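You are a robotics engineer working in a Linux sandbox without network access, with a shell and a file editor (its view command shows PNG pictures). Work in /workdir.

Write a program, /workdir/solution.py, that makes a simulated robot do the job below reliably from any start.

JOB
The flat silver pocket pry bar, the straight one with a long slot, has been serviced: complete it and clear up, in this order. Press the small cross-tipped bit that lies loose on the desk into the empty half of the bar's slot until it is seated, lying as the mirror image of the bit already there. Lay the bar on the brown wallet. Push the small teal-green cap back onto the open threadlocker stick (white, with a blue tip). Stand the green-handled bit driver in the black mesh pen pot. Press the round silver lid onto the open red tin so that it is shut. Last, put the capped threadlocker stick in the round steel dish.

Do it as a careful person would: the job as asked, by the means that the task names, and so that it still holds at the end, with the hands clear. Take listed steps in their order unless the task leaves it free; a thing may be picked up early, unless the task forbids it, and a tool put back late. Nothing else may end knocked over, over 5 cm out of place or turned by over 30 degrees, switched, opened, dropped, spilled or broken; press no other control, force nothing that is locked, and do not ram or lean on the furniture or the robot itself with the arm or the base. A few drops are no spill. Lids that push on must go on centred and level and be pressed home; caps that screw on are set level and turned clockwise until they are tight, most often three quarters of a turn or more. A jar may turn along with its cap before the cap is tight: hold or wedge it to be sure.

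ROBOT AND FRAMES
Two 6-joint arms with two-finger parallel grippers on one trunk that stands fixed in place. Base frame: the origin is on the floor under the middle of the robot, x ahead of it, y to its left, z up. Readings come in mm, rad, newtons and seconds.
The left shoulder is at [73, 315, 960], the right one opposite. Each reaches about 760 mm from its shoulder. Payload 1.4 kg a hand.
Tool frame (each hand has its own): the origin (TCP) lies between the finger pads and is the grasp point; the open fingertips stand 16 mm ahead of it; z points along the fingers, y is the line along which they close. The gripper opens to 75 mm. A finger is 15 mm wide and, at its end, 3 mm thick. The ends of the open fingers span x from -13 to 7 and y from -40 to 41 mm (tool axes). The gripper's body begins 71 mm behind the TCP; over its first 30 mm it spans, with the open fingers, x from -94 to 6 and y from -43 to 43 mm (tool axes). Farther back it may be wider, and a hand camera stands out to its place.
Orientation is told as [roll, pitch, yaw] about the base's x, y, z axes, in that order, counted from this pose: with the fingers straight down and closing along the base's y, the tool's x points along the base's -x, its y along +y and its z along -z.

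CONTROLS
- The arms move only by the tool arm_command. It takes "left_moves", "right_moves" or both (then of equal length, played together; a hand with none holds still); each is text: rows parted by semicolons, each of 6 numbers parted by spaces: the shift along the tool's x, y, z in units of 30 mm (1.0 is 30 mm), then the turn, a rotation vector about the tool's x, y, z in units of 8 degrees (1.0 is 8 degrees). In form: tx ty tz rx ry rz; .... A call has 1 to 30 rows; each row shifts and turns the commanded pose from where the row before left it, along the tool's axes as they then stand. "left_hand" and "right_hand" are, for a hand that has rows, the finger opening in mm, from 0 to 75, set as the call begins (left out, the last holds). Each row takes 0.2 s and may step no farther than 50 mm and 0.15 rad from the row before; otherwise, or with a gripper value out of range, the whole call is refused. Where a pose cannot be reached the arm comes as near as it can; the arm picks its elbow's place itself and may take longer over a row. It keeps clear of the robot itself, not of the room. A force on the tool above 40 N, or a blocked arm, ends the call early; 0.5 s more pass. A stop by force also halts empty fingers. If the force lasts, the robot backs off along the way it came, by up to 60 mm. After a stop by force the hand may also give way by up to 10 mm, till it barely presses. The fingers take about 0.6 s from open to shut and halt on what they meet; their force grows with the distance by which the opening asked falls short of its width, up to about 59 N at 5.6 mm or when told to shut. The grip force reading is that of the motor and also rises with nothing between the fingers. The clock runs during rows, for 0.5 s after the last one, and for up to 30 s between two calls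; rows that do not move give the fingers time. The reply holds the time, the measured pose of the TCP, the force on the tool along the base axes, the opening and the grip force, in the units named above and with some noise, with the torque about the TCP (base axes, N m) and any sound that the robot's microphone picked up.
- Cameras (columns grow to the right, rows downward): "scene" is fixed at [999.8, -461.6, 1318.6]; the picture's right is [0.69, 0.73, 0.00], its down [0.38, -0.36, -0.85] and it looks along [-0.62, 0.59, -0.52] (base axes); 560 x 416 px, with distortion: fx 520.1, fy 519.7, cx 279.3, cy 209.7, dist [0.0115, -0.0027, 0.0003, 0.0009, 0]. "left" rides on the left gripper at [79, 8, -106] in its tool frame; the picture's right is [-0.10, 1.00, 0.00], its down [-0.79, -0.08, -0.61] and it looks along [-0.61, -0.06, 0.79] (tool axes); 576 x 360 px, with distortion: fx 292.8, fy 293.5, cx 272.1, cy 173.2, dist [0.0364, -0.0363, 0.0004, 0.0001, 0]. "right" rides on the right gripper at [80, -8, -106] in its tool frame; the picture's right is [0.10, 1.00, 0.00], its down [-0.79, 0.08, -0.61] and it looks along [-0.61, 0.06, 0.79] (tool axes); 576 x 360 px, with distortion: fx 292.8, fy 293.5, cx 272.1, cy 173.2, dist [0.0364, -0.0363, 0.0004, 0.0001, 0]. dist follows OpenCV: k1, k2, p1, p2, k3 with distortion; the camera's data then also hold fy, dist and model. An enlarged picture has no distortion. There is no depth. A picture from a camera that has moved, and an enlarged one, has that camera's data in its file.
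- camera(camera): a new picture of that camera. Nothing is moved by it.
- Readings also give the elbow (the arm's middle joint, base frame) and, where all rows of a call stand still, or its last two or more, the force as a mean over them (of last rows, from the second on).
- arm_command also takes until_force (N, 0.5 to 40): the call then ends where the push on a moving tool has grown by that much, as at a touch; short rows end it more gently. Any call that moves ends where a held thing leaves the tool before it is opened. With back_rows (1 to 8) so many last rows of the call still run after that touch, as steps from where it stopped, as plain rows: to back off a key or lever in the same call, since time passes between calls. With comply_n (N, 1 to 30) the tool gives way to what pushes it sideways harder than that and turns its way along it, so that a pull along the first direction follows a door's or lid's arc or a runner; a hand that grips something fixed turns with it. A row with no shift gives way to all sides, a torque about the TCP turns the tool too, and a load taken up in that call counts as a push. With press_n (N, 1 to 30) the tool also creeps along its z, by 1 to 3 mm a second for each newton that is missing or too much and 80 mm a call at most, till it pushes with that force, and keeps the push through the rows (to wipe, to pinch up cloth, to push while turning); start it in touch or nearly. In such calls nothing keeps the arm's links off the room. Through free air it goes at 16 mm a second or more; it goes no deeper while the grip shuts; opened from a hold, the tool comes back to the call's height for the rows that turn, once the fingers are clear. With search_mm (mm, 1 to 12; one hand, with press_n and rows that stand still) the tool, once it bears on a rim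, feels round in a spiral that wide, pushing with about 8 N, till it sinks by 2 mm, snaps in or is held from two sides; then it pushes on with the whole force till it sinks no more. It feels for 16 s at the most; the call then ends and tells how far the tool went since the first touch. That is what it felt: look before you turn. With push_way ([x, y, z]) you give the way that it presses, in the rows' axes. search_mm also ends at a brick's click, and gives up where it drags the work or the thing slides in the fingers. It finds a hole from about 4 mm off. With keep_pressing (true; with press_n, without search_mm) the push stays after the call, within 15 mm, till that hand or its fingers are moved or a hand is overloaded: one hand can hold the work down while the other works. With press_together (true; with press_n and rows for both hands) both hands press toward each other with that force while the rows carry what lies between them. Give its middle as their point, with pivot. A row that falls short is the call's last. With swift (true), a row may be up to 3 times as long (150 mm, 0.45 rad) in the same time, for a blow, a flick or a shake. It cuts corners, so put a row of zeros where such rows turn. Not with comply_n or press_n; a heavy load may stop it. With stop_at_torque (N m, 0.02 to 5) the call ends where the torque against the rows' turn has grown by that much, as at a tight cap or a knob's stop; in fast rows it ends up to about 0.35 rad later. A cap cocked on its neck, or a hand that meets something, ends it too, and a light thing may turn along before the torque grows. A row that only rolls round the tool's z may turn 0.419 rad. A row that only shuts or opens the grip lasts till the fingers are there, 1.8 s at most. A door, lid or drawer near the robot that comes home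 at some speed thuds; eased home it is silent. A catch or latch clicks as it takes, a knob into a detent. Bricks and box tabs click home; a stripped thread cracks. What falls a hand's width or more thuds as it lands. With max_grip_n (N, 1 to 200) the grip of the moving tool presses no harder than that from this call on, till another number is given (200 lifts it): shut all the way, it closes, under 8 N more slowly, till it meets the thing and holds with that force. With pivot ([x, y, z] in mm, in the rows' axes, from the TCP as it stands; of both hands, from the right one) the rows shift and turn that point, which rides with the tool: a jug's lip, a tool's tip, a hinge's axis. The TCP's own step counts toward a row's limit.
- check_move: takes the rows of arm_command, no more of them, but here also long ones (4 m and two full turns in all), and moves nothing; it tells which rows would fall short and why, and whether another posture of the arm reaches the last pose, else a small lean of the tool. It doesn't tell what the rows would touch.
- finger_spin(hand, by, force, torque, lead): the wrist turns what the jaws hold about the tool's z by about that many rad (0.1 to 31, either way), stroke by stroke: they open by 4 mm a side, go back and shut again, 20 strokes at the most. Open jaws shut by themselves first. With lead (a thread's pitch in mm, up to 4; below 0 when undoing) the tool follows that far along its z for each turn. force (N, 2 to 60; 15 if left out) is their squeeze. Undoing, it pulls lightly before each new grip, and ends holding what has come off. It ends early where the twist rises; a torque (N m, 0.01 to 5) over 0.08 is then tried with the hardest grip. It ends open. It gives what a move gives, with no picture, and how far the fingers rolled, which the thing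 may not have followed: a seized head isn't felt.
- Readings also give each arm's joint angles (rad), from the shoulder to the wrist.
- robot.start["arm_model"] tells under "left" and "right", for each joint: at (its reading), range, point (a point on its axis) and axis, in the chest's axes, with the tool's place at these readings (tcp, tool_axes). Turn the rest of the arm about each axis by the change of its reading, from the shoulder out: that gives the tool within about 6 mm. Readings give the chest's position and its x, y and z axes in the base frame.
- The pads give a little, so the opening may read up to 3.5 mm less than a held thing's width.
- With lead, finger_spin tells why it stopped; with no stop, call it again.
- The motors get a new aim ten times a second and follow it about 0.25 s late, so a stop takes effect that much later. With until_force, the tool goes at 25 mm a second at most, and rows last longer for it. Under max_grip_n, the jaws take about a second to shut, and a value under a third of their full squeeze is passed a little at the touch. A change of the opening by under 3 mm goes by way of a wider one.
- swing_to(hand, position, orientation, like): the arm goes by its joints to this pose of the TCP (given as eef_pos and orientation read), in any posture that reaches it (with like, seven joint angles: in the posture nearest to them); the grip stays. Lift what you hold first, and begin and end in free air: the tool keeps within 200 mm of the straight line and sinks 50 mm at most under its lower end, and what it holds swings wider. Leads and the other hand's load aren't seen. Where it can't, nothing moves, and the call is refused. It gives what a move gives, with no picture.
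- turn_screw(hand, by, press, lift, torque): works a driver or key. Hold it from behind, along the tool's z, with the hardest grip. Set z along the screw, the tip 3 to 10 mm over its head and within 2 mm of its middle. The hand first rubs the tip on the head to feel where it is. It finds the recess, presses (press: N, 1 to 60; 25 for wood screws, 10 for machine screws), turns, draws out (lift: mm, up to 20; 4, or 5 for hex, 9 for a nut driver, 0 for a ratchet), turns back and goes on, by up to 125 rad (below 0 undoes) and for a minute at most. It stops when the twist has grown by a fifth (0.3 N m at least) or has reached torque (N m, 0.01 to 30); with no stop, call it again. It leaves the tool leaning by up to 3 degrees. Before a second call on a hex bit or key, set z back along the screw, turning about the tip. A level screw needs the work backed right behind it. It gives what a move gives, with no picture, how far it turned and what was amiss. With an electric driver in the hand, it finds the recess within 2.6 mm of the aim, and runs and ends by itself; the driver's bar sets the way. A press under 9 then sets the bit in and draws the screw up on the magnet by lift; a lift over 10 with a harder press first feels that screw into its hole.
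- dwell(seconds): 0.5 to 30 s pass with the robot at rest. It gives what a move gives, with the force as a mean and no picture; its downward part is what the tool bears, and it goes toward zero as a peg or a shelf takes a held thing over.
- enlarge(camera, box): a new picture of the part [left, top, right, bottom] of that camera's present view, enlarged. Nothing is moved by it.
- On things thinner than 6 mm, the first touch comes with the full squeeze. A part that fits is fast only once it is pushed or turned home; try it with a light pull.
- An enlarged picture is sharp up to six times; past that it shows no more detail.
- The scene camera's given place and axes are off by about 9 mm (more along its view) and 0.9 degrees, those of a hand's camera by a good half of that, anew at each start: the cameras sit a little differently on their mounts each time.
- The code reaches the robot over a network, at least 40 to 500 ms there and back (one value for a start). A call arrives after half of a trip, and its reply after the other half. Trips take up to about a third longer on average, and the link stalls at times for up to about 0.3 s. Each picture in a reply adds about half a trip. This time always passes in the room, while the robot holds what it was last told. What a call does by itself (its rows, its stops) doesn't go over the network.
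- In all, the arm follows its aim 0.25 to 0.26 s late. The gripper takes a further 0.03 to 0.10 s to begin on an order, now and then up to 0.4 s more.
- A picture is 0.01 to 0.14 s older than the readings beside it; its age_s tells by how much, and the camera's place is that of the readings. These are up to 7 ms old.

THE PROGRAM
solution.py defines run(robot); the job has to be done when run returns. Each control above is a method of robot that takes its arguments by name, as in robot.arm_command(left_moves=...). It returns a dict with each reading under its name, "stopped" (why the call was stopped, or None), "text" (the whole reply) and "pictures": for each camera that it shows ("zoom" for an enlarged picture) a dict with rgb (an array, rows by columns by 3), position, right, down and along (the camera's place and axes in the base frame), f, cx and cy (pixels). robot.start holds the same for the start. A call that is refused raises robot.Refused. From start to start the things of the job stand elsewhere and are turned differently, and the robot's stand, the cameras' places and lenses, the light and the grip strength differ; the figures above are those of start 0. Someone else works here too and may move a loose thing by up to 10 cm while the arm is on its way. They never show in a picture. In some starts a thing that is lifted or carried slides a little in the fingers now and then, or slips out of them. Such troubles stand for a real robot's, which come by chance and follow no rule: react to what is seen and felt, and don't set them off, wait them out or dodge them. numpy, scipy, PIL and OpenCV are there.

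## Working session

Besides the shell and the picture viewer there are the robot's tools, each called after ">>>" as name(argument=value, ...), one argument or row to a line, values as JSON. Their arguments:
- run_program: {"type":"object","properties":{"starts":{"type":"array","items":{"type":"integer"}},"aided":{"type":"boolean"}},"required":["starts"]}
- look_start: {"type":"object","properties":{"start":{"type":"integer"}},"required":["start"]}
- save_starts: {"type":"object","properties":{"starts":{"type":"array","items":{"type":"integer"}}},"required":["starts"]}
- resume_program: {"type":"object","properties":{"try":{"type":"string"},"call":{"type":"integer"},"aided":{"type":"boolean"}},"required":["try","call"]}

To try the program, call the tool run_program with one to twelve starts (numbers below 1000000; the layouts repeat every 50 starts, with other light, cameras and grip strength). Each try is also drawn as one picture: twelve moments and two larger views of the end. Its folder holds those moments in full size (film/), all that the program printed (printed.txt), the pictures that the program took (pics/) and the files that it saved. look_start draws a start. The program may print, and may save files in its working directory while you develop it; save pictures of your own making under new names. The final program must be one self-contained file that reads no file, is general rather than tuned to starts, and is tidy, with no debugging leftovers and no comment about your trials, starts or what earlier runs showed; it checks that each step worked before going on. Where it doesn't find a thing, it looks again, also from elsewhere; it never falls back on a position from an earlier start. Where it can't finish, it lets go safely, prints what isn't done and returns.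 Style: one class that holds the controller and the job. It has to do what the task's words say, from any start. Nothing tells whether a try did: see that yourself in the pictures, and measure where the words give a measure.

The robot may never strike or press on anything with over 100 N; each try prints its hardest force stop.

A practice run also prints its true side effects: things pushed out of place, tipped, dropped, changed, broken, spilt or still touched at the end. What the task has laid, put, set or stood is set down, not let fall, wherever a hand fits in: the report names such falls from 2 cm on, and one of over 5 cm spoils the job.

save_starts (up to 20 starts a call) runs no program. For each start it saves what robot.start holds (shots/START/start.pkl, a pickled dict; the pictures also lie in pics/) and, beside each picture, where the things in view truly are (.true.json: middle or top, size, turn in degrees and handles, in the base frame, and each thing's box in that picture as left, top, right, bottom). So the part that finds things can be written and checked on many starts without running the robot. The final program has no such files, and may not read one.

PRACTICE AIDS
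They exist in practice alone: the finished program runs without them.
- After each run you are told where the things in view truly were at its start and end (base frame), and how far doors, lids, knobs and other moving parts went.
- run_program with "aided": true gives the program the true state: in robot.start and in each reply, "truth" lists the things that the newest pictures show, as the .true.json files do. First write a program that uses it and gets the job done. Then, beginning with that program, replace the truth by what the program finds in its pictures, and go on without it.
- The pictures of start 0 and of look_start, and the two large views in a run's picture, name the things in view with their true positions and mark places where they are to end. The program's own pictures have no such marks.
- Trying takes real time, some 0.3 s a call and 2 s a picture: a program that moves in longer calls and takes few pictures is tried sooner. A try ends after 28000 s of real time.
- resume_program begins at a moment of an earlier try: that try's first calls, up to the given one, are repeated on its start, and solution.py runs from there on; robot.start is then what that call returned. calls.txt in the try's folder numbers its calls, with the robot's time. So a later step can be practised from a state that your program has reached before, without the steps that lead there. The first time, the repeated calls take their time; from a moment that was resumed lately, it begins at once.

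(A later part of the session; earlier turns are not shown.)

```bash
cd /workdir; cat dev/src/70_handle.py
```

```text
    # ------------------------------------------------------------ handling

    @staticmethod
    def grasps(name):
        """Tool poses in a thing's frame by which it can be picked up, and their costs."""
        grip = GRIPS[name]
        yaws = AROUND if SHAPES[name].radius else [np.pi, 0]
        yaw, spot, tilt, lean = combinations(yaws, range(len(grip.spots)), grip.tilts, grip.leans)
        spot = np.array(grip.spots, float)[spot]
        poses = pointing(yaw, tilt * DEG, lean * DEG)
        poses[:, :3, 3] = spot[:, :3] - poses[:, :3, :3] @ (FINGERTIP - grip.depth * Z)
        tips = np.vstack([finger(side, grip.opening)[0][:4] for side in (-1, 1)])
        poses[:, 2, 3] += np.maximum(grip.floor - carry(poses, tips)[..., 2].min(1), 0)
        return poses, spot[:, 3] + (tilt ** 2 + 16 * lean ** 2) / grip.ease ** 2

    def taking(self, name, pose):
        """For each hand and grasp, the cost of taking a thing up from this pose or of leaving it there.

        An arm wavers most along its reach, so the fingers had better close across it.
        """
        grip, ignore = GRIPS[name], [name, HOMES.get(name)] if pose[2, 3] > DESK + 2 else [name]
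        grasps, costs = self.grasps(name)
        poses, play = pose @ grasps, grip.opening - grip.width
        return np.array([costs + self.rate(hand, poses, hand_points(grip.opening), ignore)
                         + 20 / play * abs(np.cos(heading(poses[:, :3, 1]) - heading(pose[:3, 3] - arm.points[0])))
                         for hand, arm in self.arm.items()])

    def plan(self, name):
        """What to pick up so as to bring a thing home, with which hand and grasp, and the halt at
        which to leave it: the thing, or its home, may first have to be set in a handier place."""
        home, grasps, start = HOMES.get(name), self.grasps(name)[0], self.belief()
        goals, goal_costs = self.goals(name)
        kinds, leans = len(grasps) // (len(AROUND) if SHAPES[name].radius else 1), len(GRIPS[name].leans)

        @cache
        def placing(hand, kind, _home_pose):
            squared = grasps[kind * leans + leans // 2]
            return np.min(goal_costs + self.rate_goals(HANDS[hand], name, squared, goals)) * (1 + (name in SNAPPING))

        def homeward(limit):
            cost, best = self.taking(name, self.pose(name)), (limit, None)
            for hand, grasp in zip(*np.unravel_index(np.argsort(cost, None), cost.shape)):
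                if cost[hand, grasp] >= best[0]:
                    break
                total = cost[hand, grasp] + placing(hand, grasp % kinds // leans, self.home(name).tobytes())
                best = min(best, (total, (hand, grasp)), key=FIRST)
            return best

        least, choice = homeward(np.inf)
        best = name, choice, None
        for mover in (name, home) if home in GRIPS else (name,):
            here = self.taking(mover, self.pose(mover))
            for detour, pose in self.halts(mover):
                if detour + here.min() + 2 < least:
                    first = detour + here + self.taking(mover, pose)
                    self.believe(mover, pose)
                    second, onward = homeward(least - first.min()) if first.min() < least else (0, None)
                    self.accept(start)
                    if onward:
                        least, best = first.min() + second, (mover, divmod(first.argmin(), first.shape[1]), pose)
                        if second < 3.5:
                            break
        mover, choice, halt = best
        if choice is None:
            self.forget(name)
            self.forget(home)
            raise Setback(f"no hand can take the {name} where it belongs")
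        return mover, HANDS[choice[0]], self.grasps(mover)[0][choice[1]], halt

    def halts(self, name):
        """Free poses on the desk, between a thing and the others, and the cost of going by them."""
        start, found = self.pose(name), []
        ways = [(self.pose(other) - start)[:3, 3] * [1, 1, 0] for other in self.anchor if other not in self.holder]
        for far in (30, 70, 120, 190):
            bearings = {round(heading(way) / 0.4): way / norm(way) for way in ways if norm(way) > far}
            for bearing, turn in zip(*combinations(list(bearings), np.arange(-135, 181, 45) * DEG)):
                pose = nudged(start, np.r_[far * bearings[bearing], turn * Z])
                pose[2, 3] = DESK
                if self.clearance(pose[None], hull_points(SHAPES[name]), [name, "desk"])[0] > 25:
                    found.append((2 + far / 200 + abs(turn) / 4, pose))
        return sorted(found, key=FIRST)

    def home(self, name):
        """The pose of a thing's home; a fallen thing is stood up where it lies."""
        if name in HOMES:
            return self.pose(HOMES[name])
        return frame((self.taken_at[name] if name in self.holder else self.pose(name))[:3, 3])

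    def rate_goals(self, hand, name, grasp, goals):
        home = HOMES.get(name)
        load = carry(inverse(grasp), hull_points(SHAPES[name]))
        poses = self.home(name) @ goals @ grasp
        ignore = [name] if home in WALLS else [name, home]
        return self.rate(hand, poses, np.vstack([hand_points(GRIPS[name].opening), load]), ignore, GRIPS[name].rise)

    def goals(self, name):
        """Poses in the frame of its home at which a thing may be let go, and their costs."""
        if name == "bit":
            roll = np.arange(-2, 3)
            return SEAT @ turned(X, roll * 4 * DEG, (0, 0, 3.2)), roll ** 2
        if name == "bar":
            return raised(turned(Z, AROUND), 18), 0.5 * np.sin(AROUND) ** 2
        if name == "driver":
            turn, lean, way = combinations(AROUND, [0, 12 * DEG, 22 * DEG], AROUND[::3])
            upright = turned(Z, turn) @ turned(Y, np.pi / 2) @ frame([0, 0, -11.5])
            leaning = turned(Z, way) @ frame(np.outer(-58 * np.tan(lean), X)) @ turned(Y, lean) @ turned(Z, -way)
            return raised(leaning @ raised(upright, 61), 4), lean
        if name == "capped stick":
            turn, far, way = combinations(AROUND, [0, 18, 36], AROUND[::3])
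            places = np.c_[far * np.cos(way), far * np.sin(way), np.full(len(far), 13.5)]
            return frame(places) @ turned(Z, turn), far / 50
        resting = (TOPPLED | {"cap": frame(-55.6 * Z), "lid": frame(-54.5 * Z)})[name]
        return turned(Z, AROUND) @ inverse(resting), np.zeros(len(AROUND))

    def align(self, hand, pose_of, names, across, height=1.5):
        """Look and correct in turn, until a look leaves nothing to correct."""
        self.settle(hand, pose_of(), 1.5 * across, height)
        for _ in range(3):
            for name in names:
                self.look(hand, name)
            if "cap" in names and "stick" in names:
                self.watch(hand, "stick", "cap")
            if not self.settle(hand, pose_of(), across, height):
                return
        if norm(change_from(self.tool(hand), pose_of())[:2]) > 3 * across:
            raise Setback(f"the {hand} arm does not settle")

    def feel_desk(self, hand):
        """Tell the filter that the fingertips touch the desk."""
        self.visit(hand, self.joints(hand))
        tool, slopes = self.linearise(lambda states: self.tool(hand, None, states), self.state)
        tips = carry(tool, np.vstack([finger(side, self.width(hand))[0][:4] for side in (-1, 1)]))
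        tip = tips[tips[:, 2].argmin()]
        fit = self.weigh(self.state, slopes, np.r_[Z, np.cross(tip - tool[:3, 3], Z)][None],
                         DESK - tip[2:], np.array([4.0]))
        if fit.surprise < 16:
            self.accept(fit)

    def pick(self, name, hand, grasp):
        def above(height):
            return raised(self.pose(name) @ grasp, height)

        grip = GRIPS[name]
        top = max(SHAPES[name].top - carry(grasp, FINGERTIP)[0, 2], 0)
        self.use(hand)
        self.grip(hand, grip.opening)
        self.travel(hand, above(top + 14) @ frame(-28 * Z))
        self.look(hand, name)
        self.align(hand, lambda: above(top + 8), [name], min((grip.opening - grip.width) / 7, 2), 3)
        if grip.floor:
            self.align(hand, lambda: above(0), [name], 1.6, 1.6)
        else:
            self.settle(hand, above(3), 1.0)
            if self.descend(hand, above(0), 8):
                self.feel_desk(hand)
            self.relax(hand)
            self.look(hand, name)
        self.grip(hand, 0, max_grip_n=grip.force)
        if not self.spans(hand, name):
            self.grip(hand, grip.opening)
            self.doubt(name, SHIFTED)
            raise Setback(f"the {name} was not caught")
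        self.take(name, hand)
        self.slide(hand, raised(self.tool(hand), 15), 6)
        if not self.spans(hand, name):
            raise Setback(f"the {name} has slipped out")

    def take(self, name, hand):
        """From now on the thing rides with the tool, between whose fingers it has been centred."""
        pose = inverse(self.tool(hand)) @ self.pose(name)
        if not SHAPES[name].radius:
            side = np.sign(pose[1, 1])
            pose = nudged(pose, np.r_[0, 0, 0, np.cross(pose[:3, 1], side * Y)])
        middle = carry(pose, SHAPES[name].middle)[0]
        self.taken_at[name], self.holder[name] = self.pose(name), hand
        self.believe(name, nudged(pose, -middle[1] * np.eye(6)[1]), TAKEN)

    def spans(self, hand, name):
        """Whether the fingers stand as far apart as a thing is wide."""
        return -4.5 < self.width(hand) - GRIPS[name].width < 3

    def rake(self, name):
        """Draw a thing that lies too far off toward the arms, with the edges of the fingers.

        They come down behind a flat thing; beside a round one they are laid low, which reaches farther.
        """
        form, steep = SHAPES[name], np.arange(15, 51, 5) * DEG
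        opening = 0 if form.radius else min(form.half[0], 55)
        ways = (AROUND, [0], np.array([-62, -52, 52, 62]) * DEG) if form.radius else (AROUND[[6, 18]], steep, [0])
        yaw, tilt, lean, far = combinations(*ways, [25, 40, 55, 70])
        behind = frame([form.half[1] + 12, 0, 2.5 + 6 * abs(lean[0])])
        starts = turned(Z, yaw) @ behind @ pointing(0.0, tilt, lean) @ frame([-7, 0, -16 + 7 * bool(form.radius)])
        pulls = -np.c_[np.cos(yaw), np.sin(yaw), 0 * yaw]
        drawn = self.pose(name) @ frame(far[:, None] * pulls)
        ends = drawn @ frame(12 * pulls) @ starts
        costs = np.array([sum(self.rate(hand, poses, hand_points(opening), [name])
                              for poses in (self.pose(name) @ starts, ends)) / 2 for hand in HANDS])
        costs += tilt + np.minimum(*(norm(drawn[:, :3, 3] - arm.points[0]) for arm in self.arm.values())) / 5
        costs[:, self.clearance(drawn, hull_points(form), [name, "desk"]) < 6] = np.inf
        if np.isfinite(costs.min()):
            side, best = divmod(costs.argmin(), len(far))
            hand, stroke = HANDS[side], inverse(self.pose(name)) @ ends[best]
            self.use(hand)
            self.grip(hand, opening)
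            self.travel(hand, raised(self.pose(name) @ starts[best], form.top + 35))
            self.look(hand, name)
            self.align(hand, lambda: raised(self.pose(name) @ starts[best], 15), [name], 2.5, 3)
            self.settle(hand, self.pose(name) @ starts[best], 3, 1.2)
            self.slide(hand, self.pose(name) @ stroke, 5)
            self.slide(hand, raised(self.pose(name) @ frame(-6 * pulls[best]) @ stroke, 30), 8)
            self.believe(name, drawn[best])
            self.look(hand, name)

    def fetch(self, name):
        """Pick a thing up with a grasp that suits its home, if need be after setting it elsewhere."""
        for thing in {name, HOMES.get(name)} & {"bar", "bit", "cap"}:
            if self.taking(thing, self.pose(thing)).min() > 8:
                self.rake(thing)
        for _ in range(3):
            mover, hand, grasp, halt = self.plan(name)
            self.pick(mover, hand, grasp)
            if halt is None:
                return
            self.put_down(mover, halt)
        raise Setback(f"no grasp of the {name} is of use")

    def hold(self, name):
        """Have a thing, and nothing else, in a hand and know how it sits there; gives the hand."""
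        for other in set(self.holder) - {name}:
            self.put_down(other, self.taken_at[other])
        self.need(name, HOMES.get(name))
        if name not in self.holder:
            self.fetch(name)
        hand = self.holder[name]
        self.doubt(name, SLID)
        if not self.measure(hand, name):
            self.put_down(name, self.taken_at[name])
            raise Setback(f"the {name} sits badly in the hand")
        return hand

    def hover(self, name):
        """Carry a held thing above its home; gives the goal."""
        hand, (goals, costs) = self.holder[name], self.goals(name)
        costs = costs + self.rate_goals(hand, name, inverse(self.in_parent(name)), goals)
        if np.isinf(costs.min()):
            self.put_down(name, self.taken_at[name])
            raise Setback(f"the {name} cannot be taken further as it is held")
        self.use(hand)
        self.travel(hand, self.tool_for(name, goals[costs.argmin()], GRIPS[name].rise))
        self.doubt(name, SLID)
        self.look(hand, name)
        return goals[costs.argmin()]

    def bring(self, name):
        """Fetch a thing, carry it above its home and measure both; gives the hand and the goal."""
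        hand, goal = self.hold(name), self.hover(name)
        self.look(hand, HOMES[name])
        return hand, goal

    def tool_for(self, name, goal, height=0.0):
        """The tool's pose that holds a thing this high above its goal."""
        return raised(self.home(name) @ goal @ inverse(self.in_parent(name)), height)

    def release(self, name, opening, rise):
        """Let go of a thing and take the fingers away from it."""
        hand, pose = self.holder[name], self.pose(name)
        self.relax(hand)
        del self.holder[name]
        self.believe(name, pose, TAKEN)
        self.grip(hand, opening)
        self.slide(hand, raised(self.tool(hand), rise), 8)

    def set_down(self, name, pose, rise):
        """Lower a held thing until it is borne, with the tool about at this pose, and let go."""
        hand = self.holder[name]
        self.settle(hand, raised(pose, 5), 2, 2)
        self.descend(hand, pose, 8)
        self.release(name, GRIPS[name].opening, rise)

    def put_down(self, name, place):
        """Set a held thing down on the desk."""
        hand = self.holder[name]
        self.use(hand)
        self.travel(hand, raised(place @ inverse(self.in_parent(name)), 35))
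        self.doubt(name, SLID)
        self.measure(hand, name)
        self.set_down(name, place @ inverse(self.in_parent(name)), SHAPES[name].top + 25)
        self.believe(name, place)
        self.look(hand, name)

    def stand_up(self, name):
        lying = FALLEN[name]
        hand, goal = self.hold(lying), self.hover(lying)
        place = self.home(lying)
        self.set_down(lying, self.tool_for(lying, goal), SHAPES[name].top + 10)
        self.forget(lying)
        self.believe(name, place)
        self.look(hand, name)

    def offset(self, name):
        """Where a thing is, seen from its home."""
        return (inverse(self.home(name)) @ self.pose(name))[:3, 3]

    # ------------------------------------------------------------ joining

    def line_up(self, name, *heights):
        """Bring a thing close above its home, in two stages; gives the hand and the goal."""
        hand, goal = self.bring(name)
        for height, across in zip(heights, (1.2, 0.8)):
            self.align(hand, lambda: self.tool_for(name, goal, height), [name, HOMES[name]], across, 1.2)
        return hand, goal

    def push_home(self, hand, name, goal, proud):
        """Press on a thing that stands proud of its goal until it snaps home; if it sits badly, rub it over."""
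        axes = self.tool(hand)[:3, :3]
        edge = FINGERTIP - 5.6 * np.clip(6 * axes[2, 0], -1, 1) * X
        self.believe(name, self.home(name) @ raised(goal, proud), PLACED)
        for count, spot in enumerate(np.array(PRESS_SPOTS[name])):
            if count or name != "bit":
                self.grip(hand, 40)
                self.look(hand, HOMES[name])
                self.measure(hand, name)
            pose, seat = (frame(carry(where, spot)[0] - axes @ edge, axes)
                          for where in (self.pose(name), self.home(name) @ goal))
            self.touch(hand, pose)
            if not self.snapped and norm((seat - pose)[:2, 3]) > 1.5:
                seat[2, 3] = self.tool(hand)[2, 3] - 1
                self.settle(hand, seat, 0.9, 3)
            self.press(hand, seat, 24)
            self.slide(hand, raised(self.tool(hand), 25), 8)
            if self.snapped:
                return
            self.doubt(name, PLACED)
        raise Setback(f"the {name} did not snap home")

    def touch(self, hand, pose):
        """Come down on something with the shut fingertips; whether they met it."""
        self.grip(hand, 0)
        self.travel(hand, raised(pose, 12))
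        self.settle(hand, raised(pose, 4), 0.9)
        return self.descend(hand, pose, 8)

    def over_tin(self, spot, yaws):
        """Bring the better hand steeply above a spot on the tin and measure the tin.

        Gives the hand, and the pose in the tin's frame that puts the fingertips on the spot.
        """
        yaw, tilt = combinations(yaws, np.arange(0, 41, 5) * DEG)
        poses = frame(spot + np.outer(5.6 * np.sin(tilt), Z)) @ pointing(yaw, tilt) @ frame(-FINGERTIP)
        costs = np.array([self.rate(hand, self.pose("tin") @ poses, hand_points(0), ["tin", "lid"], 30) + 6 * tilt
                          + norm(change_from(self.tool(hand), self.pose("tin") @ poses)[:, 3:]) + arm.parked
                          for hand, arm in self.arm.items()])
        if np.isinf(costs.min()):
            raise Setback("no hand reaches the tin")
        side, best = divmod(costs.argmin(), len(poses))
        hand = HANDS[side]
        self.use(hand)
        self.grip(hand, 75)
        self.travel(hand, raised(self.pose("tin") @ poses[best], 30))
        self.look(hand, "tin")
        return hand, poses[best]

    def measure_lid(self, hand):
        """A lid that lies off the middle is cocked, and its edge is easily taken for the tin's rim."""
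        spots = [(0, 0), *((far, way) for far in (3, 6, 11) for way in AROUND[::3])]
        guesses = [("lid", self.pose("tin") @ turned(Z, way) @ frame([far, 0, 54.5]) @ turned(-Y, min(far, 6) * 0.025))
                   for far, way in spots]
        self.believe(*guesses[0], PLACED)
        if self.choose(self.picture(hand, "lid"), guesses, PLACED * [0.6, 0.6, 0.3, 0.6, 0.6, 0.1], 1.1) <= 1.1:
            raise Setback("the lid does not lie on the tin")

    def centre_lid(self):
        """Draw a cocked lid to the middle of the tin, with the flat of a finger in its hollow."""
        miss = self.offset("lid") * [1, 1, 0]
        way = miss / norm(miss)
        hand, pose = self.over_tin(57 * Z - 24.5 * way, heading(way) + AROUND[[6, 18]])
        start = frame(miss + 7 * way) @ pose
        self.grip(hand, 0)
        self.slide(hand, raised(self.pose("tin") @ start, 15))
        self.settle(hand, self.pose("tin") @ start, 2, 1)
        self.slide(hand, self.pose("tin") @ pose, 3)
        self.settle(hand, self.pose("tin") @ pose, 1, 1.5)
        self.slide(hand, raised(self.pose("tin") @ frame(6 * way) @ pose, 25), 8)

    def press_lid(self):
        """Press the lid that lies on the tin until it snaps in; a cocked one is first set right."""
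        allowed = 1.8
        for _ in range(6):
            self.need("tin")
            hand, pose = self.over_tin(56 * Z, AROUND)
            self.measure_lid(hand)
            if norm(self.offset("lid")[:2]) > allowed:
                self.centre_lid()
                allowed = 1.8
                continue
            if not self.touch(hand, self.pose("tin") @ pose):
                self.forget("lid")
                raise Setback("the lid does not lie on the tin")
            self.press(hand, self.pose("tin") @ pose, 36)
            self.slide(hand, raised(self.tool(hand), 25), 8)
            if self.snapped:
                return
            allowed = 0
        raise Setback("the lid did not snap home")
```

```bash
cd /workdir; cat dev/src/80_job.py
```

```text
    # ------------------------------------------------------------ the job

    def seat_bit(self):
        if not self.snapped:
            hand, goal = self.line_up("bit", 13, 8.8)
            self.release("bit", 12, 20)
            self.push_home(hand, "bit", goal, 4.5)
        self.forget("bit")

    def lay_bar(self):
        hand, goal = self.bring("bar")
        self.set_down("bar", self.tool_for("bar", goal), 40)
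        self.look(hand, "bar")
        self.look(hand, "wallet")
        if norm(self.offset("bar") - 18 * Z) > 25:
            raise Setback("the bar does not lie on the wallet")

    def cap_stick(self):
        if not self.snapped:
            hand, goal = self.line_up("cap", 22, 15.5)
            pose = self.tool_for("cap", goal)
            self.descend(hand, pose, 3)
            if self.sunk(hand, pose) > -8.5:
                self.press(hand, pose, 24)
            if not self.snapped and self.sunk(hand, pose) < -4:
                raise Setback("the cap caught on the stick's tip")
            self.release("cap", 38, 45)
            if not self.snapped:
                self.push_home(hand, "cap", goal, 2)
        self.forget("cap")
        self.believe("capped stick", self.pose("stick"), LYING / 2)
        self.forget("stick")

    def stand_driver(self):
        """The hand's own camera loses sight of the pot, so the scene camera keeps an eye on it."""
        hand = self.hold("driver")
        self.look(self.overlook(self.pose("pot")[:3, 3]), "pot")
        watched = self.measure(hand, "pot", "scene")
        goal = self.hover("driver")
        if watched:
            self.look(hand, "pot", "scene")
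            self.measure(hand, "driver", "scene")
        self.set_down("driver", self.tool_for("driver", goal), 50)
        self.check_inside(hand, "driver", "green")

    def shut_tin(self):
        if not self.snapped:
            if "lid" in self.holder or "lid" not in self.anchor or self.pose("lid")[2, 3] < DESK + 30:
                self.line_up("lid", 12, 4.5)
                self.release("lid", 75, 25)
            self.press_lid()
        self.forget("lid")

    def put_stick(self):
        hand, goal = self.bring("capped stick")
        self.set_down("capped stick", self.tool_for("capped stick", goal), 55)
        self.check_inside(hand, "capped stick", "teal")

    def check_inside(self, hand, name, colour):
        """A thing's colour has to show in its home, or else the thing must be nowhere outside."""
        home, shown = HOMES[name], 0
        self.forget(name)
        self.park(hand)
        if self.measure(hand, home, "scene"):
            view = self.picture(hand, camera="scene")
            room = carry(inverse(self.eye(view)) @ self.pose(home), lathe(*((SHAPES[home].radius, z) for z in (25, 110))))
            mask = cv2.fillConvexPoly(np.zeros_like(view.free), cv2.convexHull(np.int32(project(view, room))), 1)
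            shown = np.sum(mask * view.cues[colour]) * (room[:, 2].mean() / view.f) ** 2
        if shown < 120 and self.search(name, islice(self.outlooks(name), 2)):
            raise Setback(f"the {name} is not in the {home}")

    def recover(self):
        """After a setback: notice what has slipped out or snapped home, and get the hands out of the way."""
        for hand in HANDS:
            for name in self.held(hand):
                if not self.spans(hand, name):
                    self.forget(name)
                elif self.snapped and name in SNAPPING:
                    self.release(name, GRIPS[name].opening, 5)
            if not self.arm[hand].parked:
                self.mishaps.append((hand, self.tool(hand)))
                self.slide(hand, raised(self.tool(hand), 20), 8)
                self.lift(hand)

    def attempt(self, step):
        self.snapped, self.mishaps = False, []
        for _ in range(8):
            try:
                step()
                return True
            except Setback as setback:
                print(setback)
                with suppress(Setback):
                    self.recover()
        return False

    def work(self):
        steps = {"press the bit into the bar": self.seat_bit, "lay the bar on the wallet": self.lay_bar,
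                 "cap the stick": self.cap_stick, "stand the driver in the pot": self.stand_driver,
                 "shut the tin": self.shut_tin, "put the stick in the dish": self.put_stick}
        self.find_all()
        for words, step in list(steps.items()):
            if not self.attempt(step):
                break
            del steps[words]
        for name in list(self.holder):
            with suppress(Setback):
                self.put_down(name, self.taken_at[name])
        for hand in HANDS:
            with suppress(Setback):
                self.park(hand)
        print("Not done: " + "; ".join(steps) if steps else "All done.")


def run(robot):
    Job(robot).work()
```

```bash
cd /workdir; cat dev/src/30_model.py dev/src/40_see.py
```

```text
# ---------------------------------------------------------------- the robot

# The state of the filter. For each arm: offsets and gravity flex of the joints, the pose of
# its foot and of its camera, and a small error that belongs to the present posture alone. Then
# come the poses of the scene camera and of each thing, and the "glance": the error of a single
# fit to a single picture.
OFFSET, FLEX, FOOT, MOUNT, LOCAL = (slice(k, k + 6) for k in range(0, 30, 6))
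ARM_SPREAD = np.r_[np.array([0.5, 0.6, 0.7, 4.0, 1.3, 2.2]) * DEG,
                   np.array([0, 0.025, 0.04, 0.12, 0.2, 0]) * DEG,
                   1.5, 1.5, 1.5, 0.2 * DEG, 0.4 * DEG, 0,
                   5, 5, 5, np.full(3, 0.5 * DEG),
                   np.full(3, 0.7), np.full(3, 0.16 * DEG)]
USUAL_FLEX = np.array([0, 0.06, 0.07, 0.26, 0.7, 0]) * DEG
USUAL_TILT = np.array([0, -1.1, 0]) * DEG
USUAL_POSTURE = np.array([0, 0.468, 1.63, 1.045, 1.57, 0])
SCENE_SPREAD = np.r_[np.full(3, 10.0), np.full(3, 0.9 * DEG)]
TAKEN = np.r_[1.5, 0.5, 1.0, 1.5 * DEG, 3 * DEG, 1.5 * DEG]
SLID = np.r_[1.0, 0.2, 1.0, 0.5 * DEG, 2 * DEG, 0.5 * DEG]
PLACED = np.r_[2, 2, 2, np.full(3, 4 * DEG)]
SHIFTED = np.r_[4, 4, 0, 0, 0, 4 * DEG]
LYING = np.r_[7, 7, 0.1, 0.2 * DEG, 0.2 * DEG, 5 * DEG]
LOST = np.r_[100, 100, LYING[2:]]

# The joints: their play, how far a command has to lead them to break loose and to keep them
# going, how much one jog scatters, and their stiffness in N mm per rad.
PLAY = np.array([0.155, 0.05, 0.01, 0.02, 0.07, 0.08]) * DEG
STICKING = np.array([0.4, 1.0, 0.8, 0.55, 0.5, 0.6]) * DEG + PLAY
SLIDING = np.array([0.15, 0.6, 0.45, 0.35, 0.3, 0.25]) * DEG + PLAY
JUMP = np.array([0.1, 0.16, 0.16, 0.13, 0.13, 0.2]) * DEG
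STIFFNESS = np.array([80, 80, 80, 10, 10, 10]) * 1000.0
STRETCHED = 42 * DEG
LASTING_LEAD, BRIEF_LEAD = 90.0, 200.0
ROW_UNITS = np.r_[np.full(3, 30.0), np.full(3, 8 * DEG)]


class Setback(Exception):
    """A step that did not go as planned."""


class Job:
    def __init__(self, robot):
        self.robot = robot
        self.readings = dict(robot.start)
        self.arm = {hand: self.read_arm(hand) for hand in HANDS}
        self.part = {hand: slice(30 * k, 30 * k + 30) for k, hand in enumerate(HANDS)}
        self.part |= {name: slice(60 + 6 * k, 66 + 6 * k) for k, name in enumerate(["scene", *SHAPES, "glance"])}
        self.state = np.zeros(self.part["glance"].stop)
        self.cover = np.diag(np.r_[ARM_SPREAD, ARM_SPREAD, SCENE_SPREAD, self.state[66:]] ** 2)
        self.scene = self.camera_pose(self.readings["pictures"]["scene"])
        self.lens = {camera: self.lens_of(picture) for camera, picture in self.readings["pictures"].items()}
        self.anchor = {}
        self.holder = {}
        self.last_seen = {}
        self.taken_at = {}
        self.mishaps = []
        self.snapped = False

    # ------------------------------------------------------------ kinematics

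    def read_arm(self, hand):
        """What the start tells of an arm, and what the program has to remember of it."""
        model, chest = self.readings["arm_model"][hand], np.array(self.readings["chest position"])
        axes = np.array(model["axis"])[JOINTS]
        tool_axes = Rotation.from_matrix(np.transpose(model["tool_axes"])).as_matrix()
        arm = SimpleNamespace(at=np.array(model["at"])[JOINTS], axes=axes / norm(axes)[:, None],
                              limits=np.array(model["range"])[JOINTS],
                              points=np.array(model["point"])[JOINTS] + chest,
                              tool=frame(model["tcp"] + chest, tool_axes))
        arm.mount = inverse(arm.tool) @ self.camera_pose(self.readings["pictures"][hand])
        arm.aim, arm.seen_from, arm.side = arm.tool, arm.at, np.sign(arm.points[0, 1])
        arm.opening, arm.parked = 75.0, False
        arm.jog, arm.bias = np.tile(STICKING + SLIDING, (2, 1)) / 2, np.zeros(6)
        arm.motors, arm.lag = arm.at, np.zeros(6)
        return arm

    @staticmethod
    def camera_pose(picture):
        axes = np.transpose([picture["right"], picture["down"], picture["along"]])
        return frame(picture["position"], Rotation.from_matrix(axes).as_matrix())

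    @staticmethod
    def lens_of(picture):
        return SimpleNamespace(f=picture["f"], centre=np.array([picture["cx"], picture["cy"]]),
                               size=np.array(picture["rgb"].shape[1::-1]))

    def links(self, hand, joints):
        """How each link has moved since the start, at these joint angles."""
        arm, moved = self.arm[hand], [np.eye(4)]
        for k in range(6):
            moved.append(moved[-1] @ turned(arm.axes[k], joints[..., k] - arm.at[k], arm.points[k]))
        return moved[1:]

    def forward(self, hand, joints):
        return self.links(hand, joints)[-1] @ self.arm[hand].tool

    def jacobian(self, hand, joints, spot=(0, 0, 0)):
        """The change of pose, at a spot on the tool, per radian of each joint."""
        arm, links = self.arm[hand], np.stack(self.links(hand, joints), -3)
        axes = (links[..., :3, :3] @ arm.axes[..., None])[..., 0]
        levers = carry(links[..., 5, :, :] @ arm.tool, np.array([spot])) - carry(links, arm.points[:, None])[..., 0, :]
        return np.swapaxes(np.concatenate([np.cross(axes, levers), axes], -1), -1, -2)

    def solve(self, hand, poses, slack=0.0):
        """Joint angles for tool poses, and the room left to the nearest limit (< 0: none).

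        The arm stays short of its full stretch by the slack.
        """
        arm = self.arm[hand]
        foot, pitch_axis, swing_axis, roll_axis = arm.points[0], *arm.axes[[1, 4, 5]]
        wrist = arm.points[5] + roll_axis * ((arm.points[4] - arm.points[5]) @ roll_axis)
        ahead = np.cross(pitch_axis, Z)
        shoulder, elbow, pitch, end = ((p - foot) @ ahead + 1j * p[2] for p in (*arm.points[1:4], wrist))
        upper, fore, last = elbow - shoulder, pitch - elbow, end - pitch

        moved = poses @ inverse(arm.tool)
        goal = moved[..., :3, :3] @ wrist + moved[..., :3, 3]
        azimuth = heading(goal - foot)
        along = poses[..., :3, 2]
        down = along[..., 0] * np.cos(azimuth) + along[..., 1] * np.sin(azimuth) + 1j * along[..., 2]
        down = down / np.maximum(abs(down), 1e-9)
        span = norm((goal - foot)[..., :2]) + 1j * goal[..., 2] - abs(last) * down - shoulder
        spare = abs(upper) + abs(fore) - abs(span) - slack
        span = span * (1 + np.minimum(spare, 0) / abs(span))
        cosine = (abs(span) ** 2 + abs(upper) ** 2 - abs(fore) ** 2) / (2 * abs(span) * abs(upper))
        new_upper = abs(upper) * np.exp(1j * (np.angle(span) + np.arccos(np.clip(cosine, -1, 1))))
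        first, second, third = (np.angle(old / new) for old, new in (
            (upper, new_upper), (fore, span - new_upper), (last, down + 1e-12)))
        swing = azimuth - heading(ahead)
        rest = inverse(turned(Z, swing) @ turned(pitch_axis, third))[..., :3, :3] @ moved[..., :3, :3]
        rolled, swung = rest @ roll_axis, swing_axis @ rest
        joints = arm.at + np.stack([
            swing * arm.axes[0, 2], first, second - first, third - second,
            np.arctan2(np.cross(roll_axis, rolled) @ swing_axis, rolled @ roll_axis),
            np.arctan2(np.cross(swung, swing_axis) @ roll_axis, swung @ swing_axis)], -1)
        middle, half = arm.limits.mean(1), np.diff(arm.limits)[:, 0] / 2
        joints = middle + wrap(joints - middle)
        room = (half - abs(joints - middle) - [0, 0, 0.15, 0, 0.15, 0]).min(-1)
        return joints, np.minimum(room, (spare + 4) / 150)

    def gravity_torques(self, hand, joints):
        """Roughly what each joint bears, in N m."""
        arm, links = self.arm[hand], self.links(hand, joints)
        spots = [(link @ np.r_[point, 1])[..., :3] for link, point in zip(links, arm.points)]
        palm = (links[5] @ arm.tool @ [-44, 0, -90, 1])[..., :3]
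        masses = [(1.4, (spots[1] + spots[2]) / 2), (1.0, (spots[2] + spots[3]) / 2),
                  (0.45, spots[4]), (0.4, spots[5]), (0.9, palm)]
        return np.stack([sum(np.cross(spot - spots[k], -0.0098 * kg * Z) for kg, spot in masses[max(k - 1, 0):])
                         [..., None, :] @ (links[k][..., :3, :3] @ arm.axes[k])[..., None]
                         for k in range(6)], -1)[..., 0, 0, :]

    # ------------------------------------------------------------ the filter

    def read_pose(self, hand):
        axes = Rotation.from_euler("xyz", self.readings[hand + "_orientation"]).as_matrix()
        return frame(self.readings[hand + "_eef_pos"], axes) @ pointing(0.0)

    def joints(self, hand):
        """The joint angles behind the play of the gears."""
        return self.arm[hand].motors + self.arm[hand].lag

    def width(self, hand):
        """The opening of the fingers; free ones are where they were sent."""
        reading, asked = self.readings[hand + "_width"], self.arm[hand].opening
        return asked if abs(reading - asked) < 0.8 else reading

    def bent(self, hand, joints, error, turns=0.0):
        """The tool's pose on a tilted foot, with joints that are offset and give to their load."""
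        flex = (USUAL_FLEX + error[..., FLEX]) * self.gravity_torques(hand, joints)
        foot = self.arm[hand].points[0]
        tilt = frame(foot, spin(USUAL_TILT + error[..., FOOT][..., 3:])) @ frame(-foot)
        return tilt @ self.forward(hand, joints + error[..., OFFSET] + flex + turns)

    def trim(self, hand, error):
        """The shift by which the arm is trimmed so that, in its usual posture, the tool's place reads true."""
        miss = self.forward(hand, USUAL_POSTURE) - self.bent(hand, USUAL_POSTURE, error)
        return miss[..., :3, 3] + error[..., FOOT][..., :3]

    def tool(self, hand, joints=None, state=None):
        """Where the tool truly is when the joints read so."""
        joints = self.joints(hand) if joints is None else joints
        error = (self.state if state is None else state)[..., self.part[hand]]
        slopes = self.jacobian(hand, joints) * np.repeat([1, 200], 3)[:, None]
        back = np.swapaxes(slopes, -1, -2)
        turns = np.linalg.solve(back @ slopes + 100 * np.eye(6), back[..., :3]) @ self.trim(hand, error)[..., None]
        return nudged(self.bent(hand, joints, error, turns[..., 0]), error[..., LOCAL])

    def joints_for(self, hand, poses, rounds=4):
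        """The readings at which the tool truly has these poses, and the room left."""
        wanted = poses @ inverse(self.tool(hand)) @ self.read_pose(hand)
        slack = 4 + 0.6 * norm(self.trim(hand, self.state[self.part[hand]]))
        for _ in range(rounds):
            joints = self.solve(hand, wanted, slack)[0]
            wanted = nudged(poses, change_from(self.tool(hand, joints), self.forward(hand, joints)))
        return self.solve(hand, wanted, slack)

    def eye(self, view, state=None):
        state = self.state if state is None else state
        if view.camera == "scene":
            return nudged(self.scene, state[..., self.part["scene"]])
        mount = nudged(self.arm[view.hand].mount, state[..., self.part[view.hand]][..., MOUNT])
        return self.tool(view.hand, view.joints, state) @ mount

    def in_parent(self, name, state=None):
        """A thing's pose in the base frame or, while it is held, in the tool's frame."""
        return nudged(self.anchor[name], (self.state if state is None else state)[..., self.part[name]])

    def pose(self, name, state=None, view=None):
        if name == "fingers":
            return self.tool(view.hand, view.joints, state)
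        hand = self.holder.get(name)
        if hand is None:
            return self.in_parent(name, state)
        joints = view.joints if view and view.hand == hand else None
        return self.tool(hand, joints, state) @ self.in_parent(name, state)

    def linearise(self, pose_of, state):
        """A pose that depends on the state, and how it changes with it."""
        step = 1e-5
        poses = pose_of(state + step * np.eye(len(state) + 1, len(state), -1))
        return poses[0], change_from(poses[0], poses[1:]).T / step

    def belief(self):
        return SimpleNamespace(state=self.state.copy(), cover=self.cover.copy(), anchor=dict(self.anchor))

    def accept(self, belief):
        self.state, self.cover, self.anchor = belief.state.copy(), belief.cover.copy(), dict(belief.anchor)

    def believe(self, name, pose, spread=LYING):
        """Start afresh with a thing at this pose in its parent's frame."""
        self.anchor[name] = pose
        self.reset(name, np.diag(np.square(spread)))

    def reset(self, name, cover):
        part = self.part[name]
        self.state[part], self.cover[part], self.cover[:, part] = 0, 0, 0
        self.cover[part, part] = cover

    def doubt(self, name, spread):
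        self.cover[self.part[name], self.part[name]] += np.diag(np.square(spread))

    def forget(self, name):
        if name in self.anchor:
            self.last_seen[name] = self.pose(name)[:3, 3]
        self.anchor.pop(name, None)
        self.holder.pop(name, None)

    def visit(self, hand, joints):
        """The error of the last posture fades with the way that the joints have gone."""
        way = norm(joints - self.arm[hand].seen_from)
        keep = np.exp(-way / 0.5) * (1.0 if way < 0.001 else 0.97)
        local = np.arange(len(self.state))[self.part[hand]][LOCAL]
        self.state[local] *= keep
        self.cover[local] *= keep
        self.cover[:, local] *= keep
        self.cover[local, local] += (1 - keep ** 2) * ARM_SPREAD[LOCAL] ** 2
        self.arm[hand].seen_from = joints

    # ------------------------------------------------------------ fitting outlines

    def as_view(self, hand, camera, picture):
        """A picture without distortion, with the posture of the working hand at the time."""
        view, image = self.lens_of(picture), picture["rgb"]
        if "dist" in picture:
            lens, plain = (np.array([[view.f, 0, picture["cx"]], [0, fy, picture["cy"]], [0, 0, 1]])
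                           for fy in (picture["fy"], view.f))
            maps = cv2.initUndistortRectifyMap(lens, np.array(picture["dist"], float), None, plain,
                                               image.shape[1::-1], cv2.CV_32FC1)
            image = cv2.remap(image, *maps, cv2.INTER_CUBIC, borderMode=cv2.BORDER_REPLICATE)
        view.hand, view.camera, view.width, view.joints = hand, camera, self.width(hand), self.joints(hand)
        if camera == hand:
            tool = self.camera_pose(picture) @ inverse(self.arm[hand].mount)
            view.joints = self.solve(hand, tool)[0] + self.arm[hand].lag
        view.rgb, view.tones, view.fields = image, np.sqrt(image.astype(np.float32) + 4), {}
        view.cues, free = cues(view.tones), np.pad(np.ones(view.size[::-1] - 2, np.uint8), 1)
        load = [carry(self.in_parent(name), SHAPES[name].points) for name in self.held(hand)]
        for part in [PALM, *finger(-1, view.width), *finger(1, view.width), *load]:
            pixels = project(view, carry(inverse(self.eye(view)) @ self.tool(hand, view.joints), part))
            cv2.fillConvexPoly(free, cv2.convexHull(np.int32(pixels)), 0)
        view.free = ramp(cv2.distanceTransform(free, cv2.DIST_L2, 3), 6, 12)
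        return view

    def shape_of(self, name, view):
        if name == "fingers":
            return shape([finger(side, view.width)[0] for side in (-1, 1)])
        return SHAPES[name]

    def blockers(self, name, view, state, lifted):
        """The bodies that may stand in front of a thing, each with its pose and a margin."""
        tool = self.tool(view.hand, view.joints, state)
        parts = [part for side in (-1, 1) for part in finger(side, view.width)[name == "fingers":]]
        bodies = [(solid(part), tool, 0.1 if name in self.holder else 1.0) for part in parts + [PALM]]
        for other in set(self.anchor) - {name, HOMES.get(name) if lifted else None}:
            bodies += [(body, self.pose(other, state, view), 1.0) for body in SHAPES[other].solids]
        return bodies

    def outline(self, name, view, state, pose=None):
        """Points on the edges of a thing that the view should show, and the edges' directions."""
        form, eye = self.shape_of(name, view), self.eye(view, state)
        pose = self.pose(name, state, view) if pose is None else pose
        seen = inverse(eye) @ pose
        lines = list(form.lines)
        for body in form.solids if form.silhouette else ():
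            hull = cv2.convexHull(project(view, carry(seen, body.points)).astype(np.float32),
                                  returnPoints=False)[:, 0]
            lines.append((body.points[np.r_[hull, hull[0]]], 0))
        ways = [np.r_[0, np.cumsum(norm(np.diff(project(view, carry(seen, line)), axis=0)))]
                for line, _ in lines]
        spacing = np.clip(sum(way[-1] for way in ways) / 220, 2.0, 9.0)
        points, directions = [], []
        for (line, half), way in zip(lines, ways):
            marks = np.arange(spacing / 2, way[-1], spacing)
            spots = np.transpose([np.interp(marks, way, values) for values in line.T])
            facing = half * np.sum(spots[:, :2] * (inverse(seen)[:2, 3] - spots[:, :2]), 1) >= 0
            points.append(spots[facing])
            directions.append(np.diff(line, axis=0)[np.searchsorted(way, marks[facing]) - 1])
        points, directions = np.vstack(points), np.vstack(directions)
        pixels = project(view, carry(seen, points))
        shown = np.all((pixels > 4) & (pixels < view.size - 5), 1) & (carry(seen, points)[:, 2] > 30)
        bodies = [(body, pose, -0.3) for body in form.solids if not form.hollow]
        for body, where, margin in bodies + self.blockers(name, view, state, pose[2, 3] > DESK + 1):
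            back = inverse(where)
            shown[shown] = ~hidden_by(body, (back @ eye)[:3, 3], carry(back @ pose, points[shown]), margin)
        return points[shown], directions[shown] / norm(directions[shown])[:, None], shown.mean()

    @staticmethod
    def traced(view, seen, points, directions):
        """Pixels and normals of an outline."""
        pixels = project(view, carry(seen, points))
        along = project(view, carry(seen, points + 0.05 * directions)) - pixels
        return pixels, along[:, ::-1] * [-1, 1] / np.maximum(norm(along), 1e-9)[:, None]

    @staticmethod
    def slide_outline(view, pixels, normals, motions, reach, shrink):
        """Shift an outline, and turn and stretch it by its likely motions, onto the edges."""
        if shrink not in view.fields:
            small = cv2.resize(view.tones, None, fx=1 / shrink, fy=1 / shrink, interpolation=cv2.INTER_AREA)
            view.fields[shrink] = edge_field(small)
        reach, pad = int(np.ceil(reach / shrink)), int(np.ceil(reach / shrink)) + 1
        field = np.pad(view.fields[shrink].transpose(2, 0, 1), ((0, 0), (pad, pad), (pad, pad)))
        windows = sliding_window_view(field, (2 * reach + 1,) * 2, (1, 2))
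        bends, sizes, _ = np.linalg.svd((motions - motions.mean(0)).reshape(-1, 6), full_matrices=False)
        bends = (bends * sizes).T[:2].reshape(2, -1, 2)
        counts = np.minimum(1.3 * norm(bends).max(1) / shrink, [14, 4]).astype(int)
        wanted, best = doubled(normals).T.astype(np.float32).ravel() / len(pixels), (-np.inf, pixels)
        for amounts in zip(*combinations(*(np.arange(-n, n + 1) * 2.5 / (n + 0.5) for n in counts))):
            bent = pixels + np.tensordot(amounts, bends, 1)
            column, row = np.clip(np.round((bent + 0.5) / shrink + 0.5), 0, np.array(windows.shape[2:0:-1]) - 1).T
            scores = wanted @ windows[:, row.astype(int), column.astype(int)].reshape(len(wanted), -1)
            score = scores.max() - 0.003 * np.dot(amounts, amounts)
            if score > best[0]:
                best = score, bent + shrink * (np.array(divmod(scores.argmax(), 2 * reach + 1))[::-1] - reach)
        return best

    @staticmethod
    def nearest_edges(view, pixels, normals, reach):
        """How far along its normal the edge lies from each pixel, and how clear it is (0 to 1)."""
        offsets = np.arange(-10, 10.01, 0.25)
        across = pixels[:, None] + offsets[:, None] * normals[:, None]
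        along = normals[:, None, ::-1] * [-1, 1] * min(view.f / 500, 2.0)
        profile = sum(sample(view.tones, across + k * along) for k in range(-2, 3)) / 5
        profile = cv2.GaussianBlur(profile, (15, 1), 2.5)
        slope = norm(np.gradient(profile, axis=1)) * 4
        peaks = (slope >= np.roll(slope, 1, 1)) & (slope > np.roll(slope, -1, 1))
        clear = slope ** 2 / (slope ** 2 + (2 * np.median(slope) + 0.03) ** 2)
        best = (peaks * np.sqrt(slope) * clear * np.exp(-0.5 * (offsets / reach) ** 2)).argmax(1)
        return offsets[best], clear[np.arange(len(best)), best]

    def seen_pose(self, name, view, state):
        """A thing's pose in the camera's frame, and how it changes with the state."""
        return self.linearise(lambda states: nudged(
            inverse(self.eye(view, states)) @ self.pose(name, states, view), states[:, self.part["glance"]]), state)

    def glance(self, name, view):
        """Make room in the filter for the error of one more fit, which is largest in depth."""
        self.visit(view.hand, view.joints)
        ray, grain = (inverse(self.eye(view)) @ self.pose(name, None, view))[:3, 3], self.shape_of(name, view).grain
        cover = np.diag(np.r_[np.full(3, 0.5 * grain), np.full(3, 0.7 * DEG)] ** 2)
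        cover[:3, :3] += np.outer(ray, ray) * 0.012 ** 2
        self.reset("glance", cover)

    def weigh(self, state, slopes, rows, misses, weights):
        """The filter's answer to misses in a picture, which were measured at this state."""
        facts, spread = rows.T @ (weights[:, None] * rows), slopes @ self.cover @ slopes.T
        gain = self.cover @ slopes.T @ np.linalg.inv(np.eye(6) + facts @ spread)
        step = gain @ (rows.T @ (weights * misses) + facts @ slopes @ (state - self.state))
        cover, moved = self.cover - gain @ facts @ slopes @ self.cover, slopes @ step
        return SimpleNamespace(state=self.state + step, cover=(cover + cover.T) / 2, anchor=dict(self.anchor),
                               surprise=moved @ np.linalg.solve(spread, moved))

    def pin(self, name, view, point, pixel, error):
        """Fit one point of a thing to a pixel, which may be off by this error (mm)."""
        self.glance(name, view)
        state = self.state
        for _ in range(3):
            seen, slopes = self.seen_pose(name, view, state)
            spot = carry(seen, point)
            fit = self.weigh(state, slopes, pixel_motion(view, spot, seen[:3, 3])[0], pixel - project(view, spot)[0],
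                             np.full(2, (spot[0, 2] / view.f / error) ** 2))
            state = fit.state
        return fit

    def match(self, name, view, reach=1.5):
        """Fit a thing's outline to a view, within reach (mm) of where it may be.

        Gives the filter's state as this would leave it, how well the outline lies on edges,
        and the surprise at the result; None if too little of the thing is in view.
        """
        self.glance(name, view)
        state = self.state
        seen, slopes = self.seen_pose(name, view, state)
        points, directions, share = self.outline(name, view, state)
        if len(points) < 12 or share < 0.12:
            return None
        depth = carry(seen, points)[:, 2].mean()
        pixels, normals = self.traced(view, seen, points, directions)
        motions = pixel_motion(view, carry(seen, points), seen[:3, 3]) @ np.linalg.cholesky(
            slopes @ self.cover @ slopes.T)
        reach = min(reach * view.f / depth + 2.5 * norm(motions.mean(0)).max(), 30 * view.f / depth)
        shrink = max(round(self.shape_of(name, view).grain * view.f / depth), int(reach / 45) + 1)
        score, goal = self.slide_outline(view, pixels, normals, motions, reach, shrink)
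        for search in (0, 0, 3.5, 2.5, 2.0, 1.5):
            if search in (3.5, 2.0):
                points, directions, share = self.outline(name, view, state)
                if len(points) < 12:
                    return None
            pixels, normals = self.traced(view, seen, points, directions)
            rows = pixel_motion(view, carry(seen, points), seen[:3, 3])
            trust = 24 / max(len(points), 24) / (0.4 ** 2 + (0.12 * view.f / depth) ** 2)
            if search:
                misses, clear = self.nearest_edges(view, pixels, normals, search)
                rows, left = np.einsum("nk,nkj->nj", normals, rows), misses
                for _ in range(3):
                    fit = self.weigh(state, slopes, rows, misses, trust * clear / (1 + (2 * left / search) ** 2) ** 2)
                    left = misses - rows @ slopes @ (fit.state - state)
            else:
                fit = self.weigh(state, slopes, rows.reshape(-1, 6), (goal - pixels).ravel(),
                                 np.full(goal.size, trust / 4))
            state = fit.state
            seen, slopes = self.seen_pose(name, view, state)
        fit.score, fit.share, fit.expected = score, share, name in self.holder or reach * depth / view.f < 4
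        fit.quality = np.mean(clear * (abs(left) < 0.7 + 0.1 * view.f / depth))
        return fit
```

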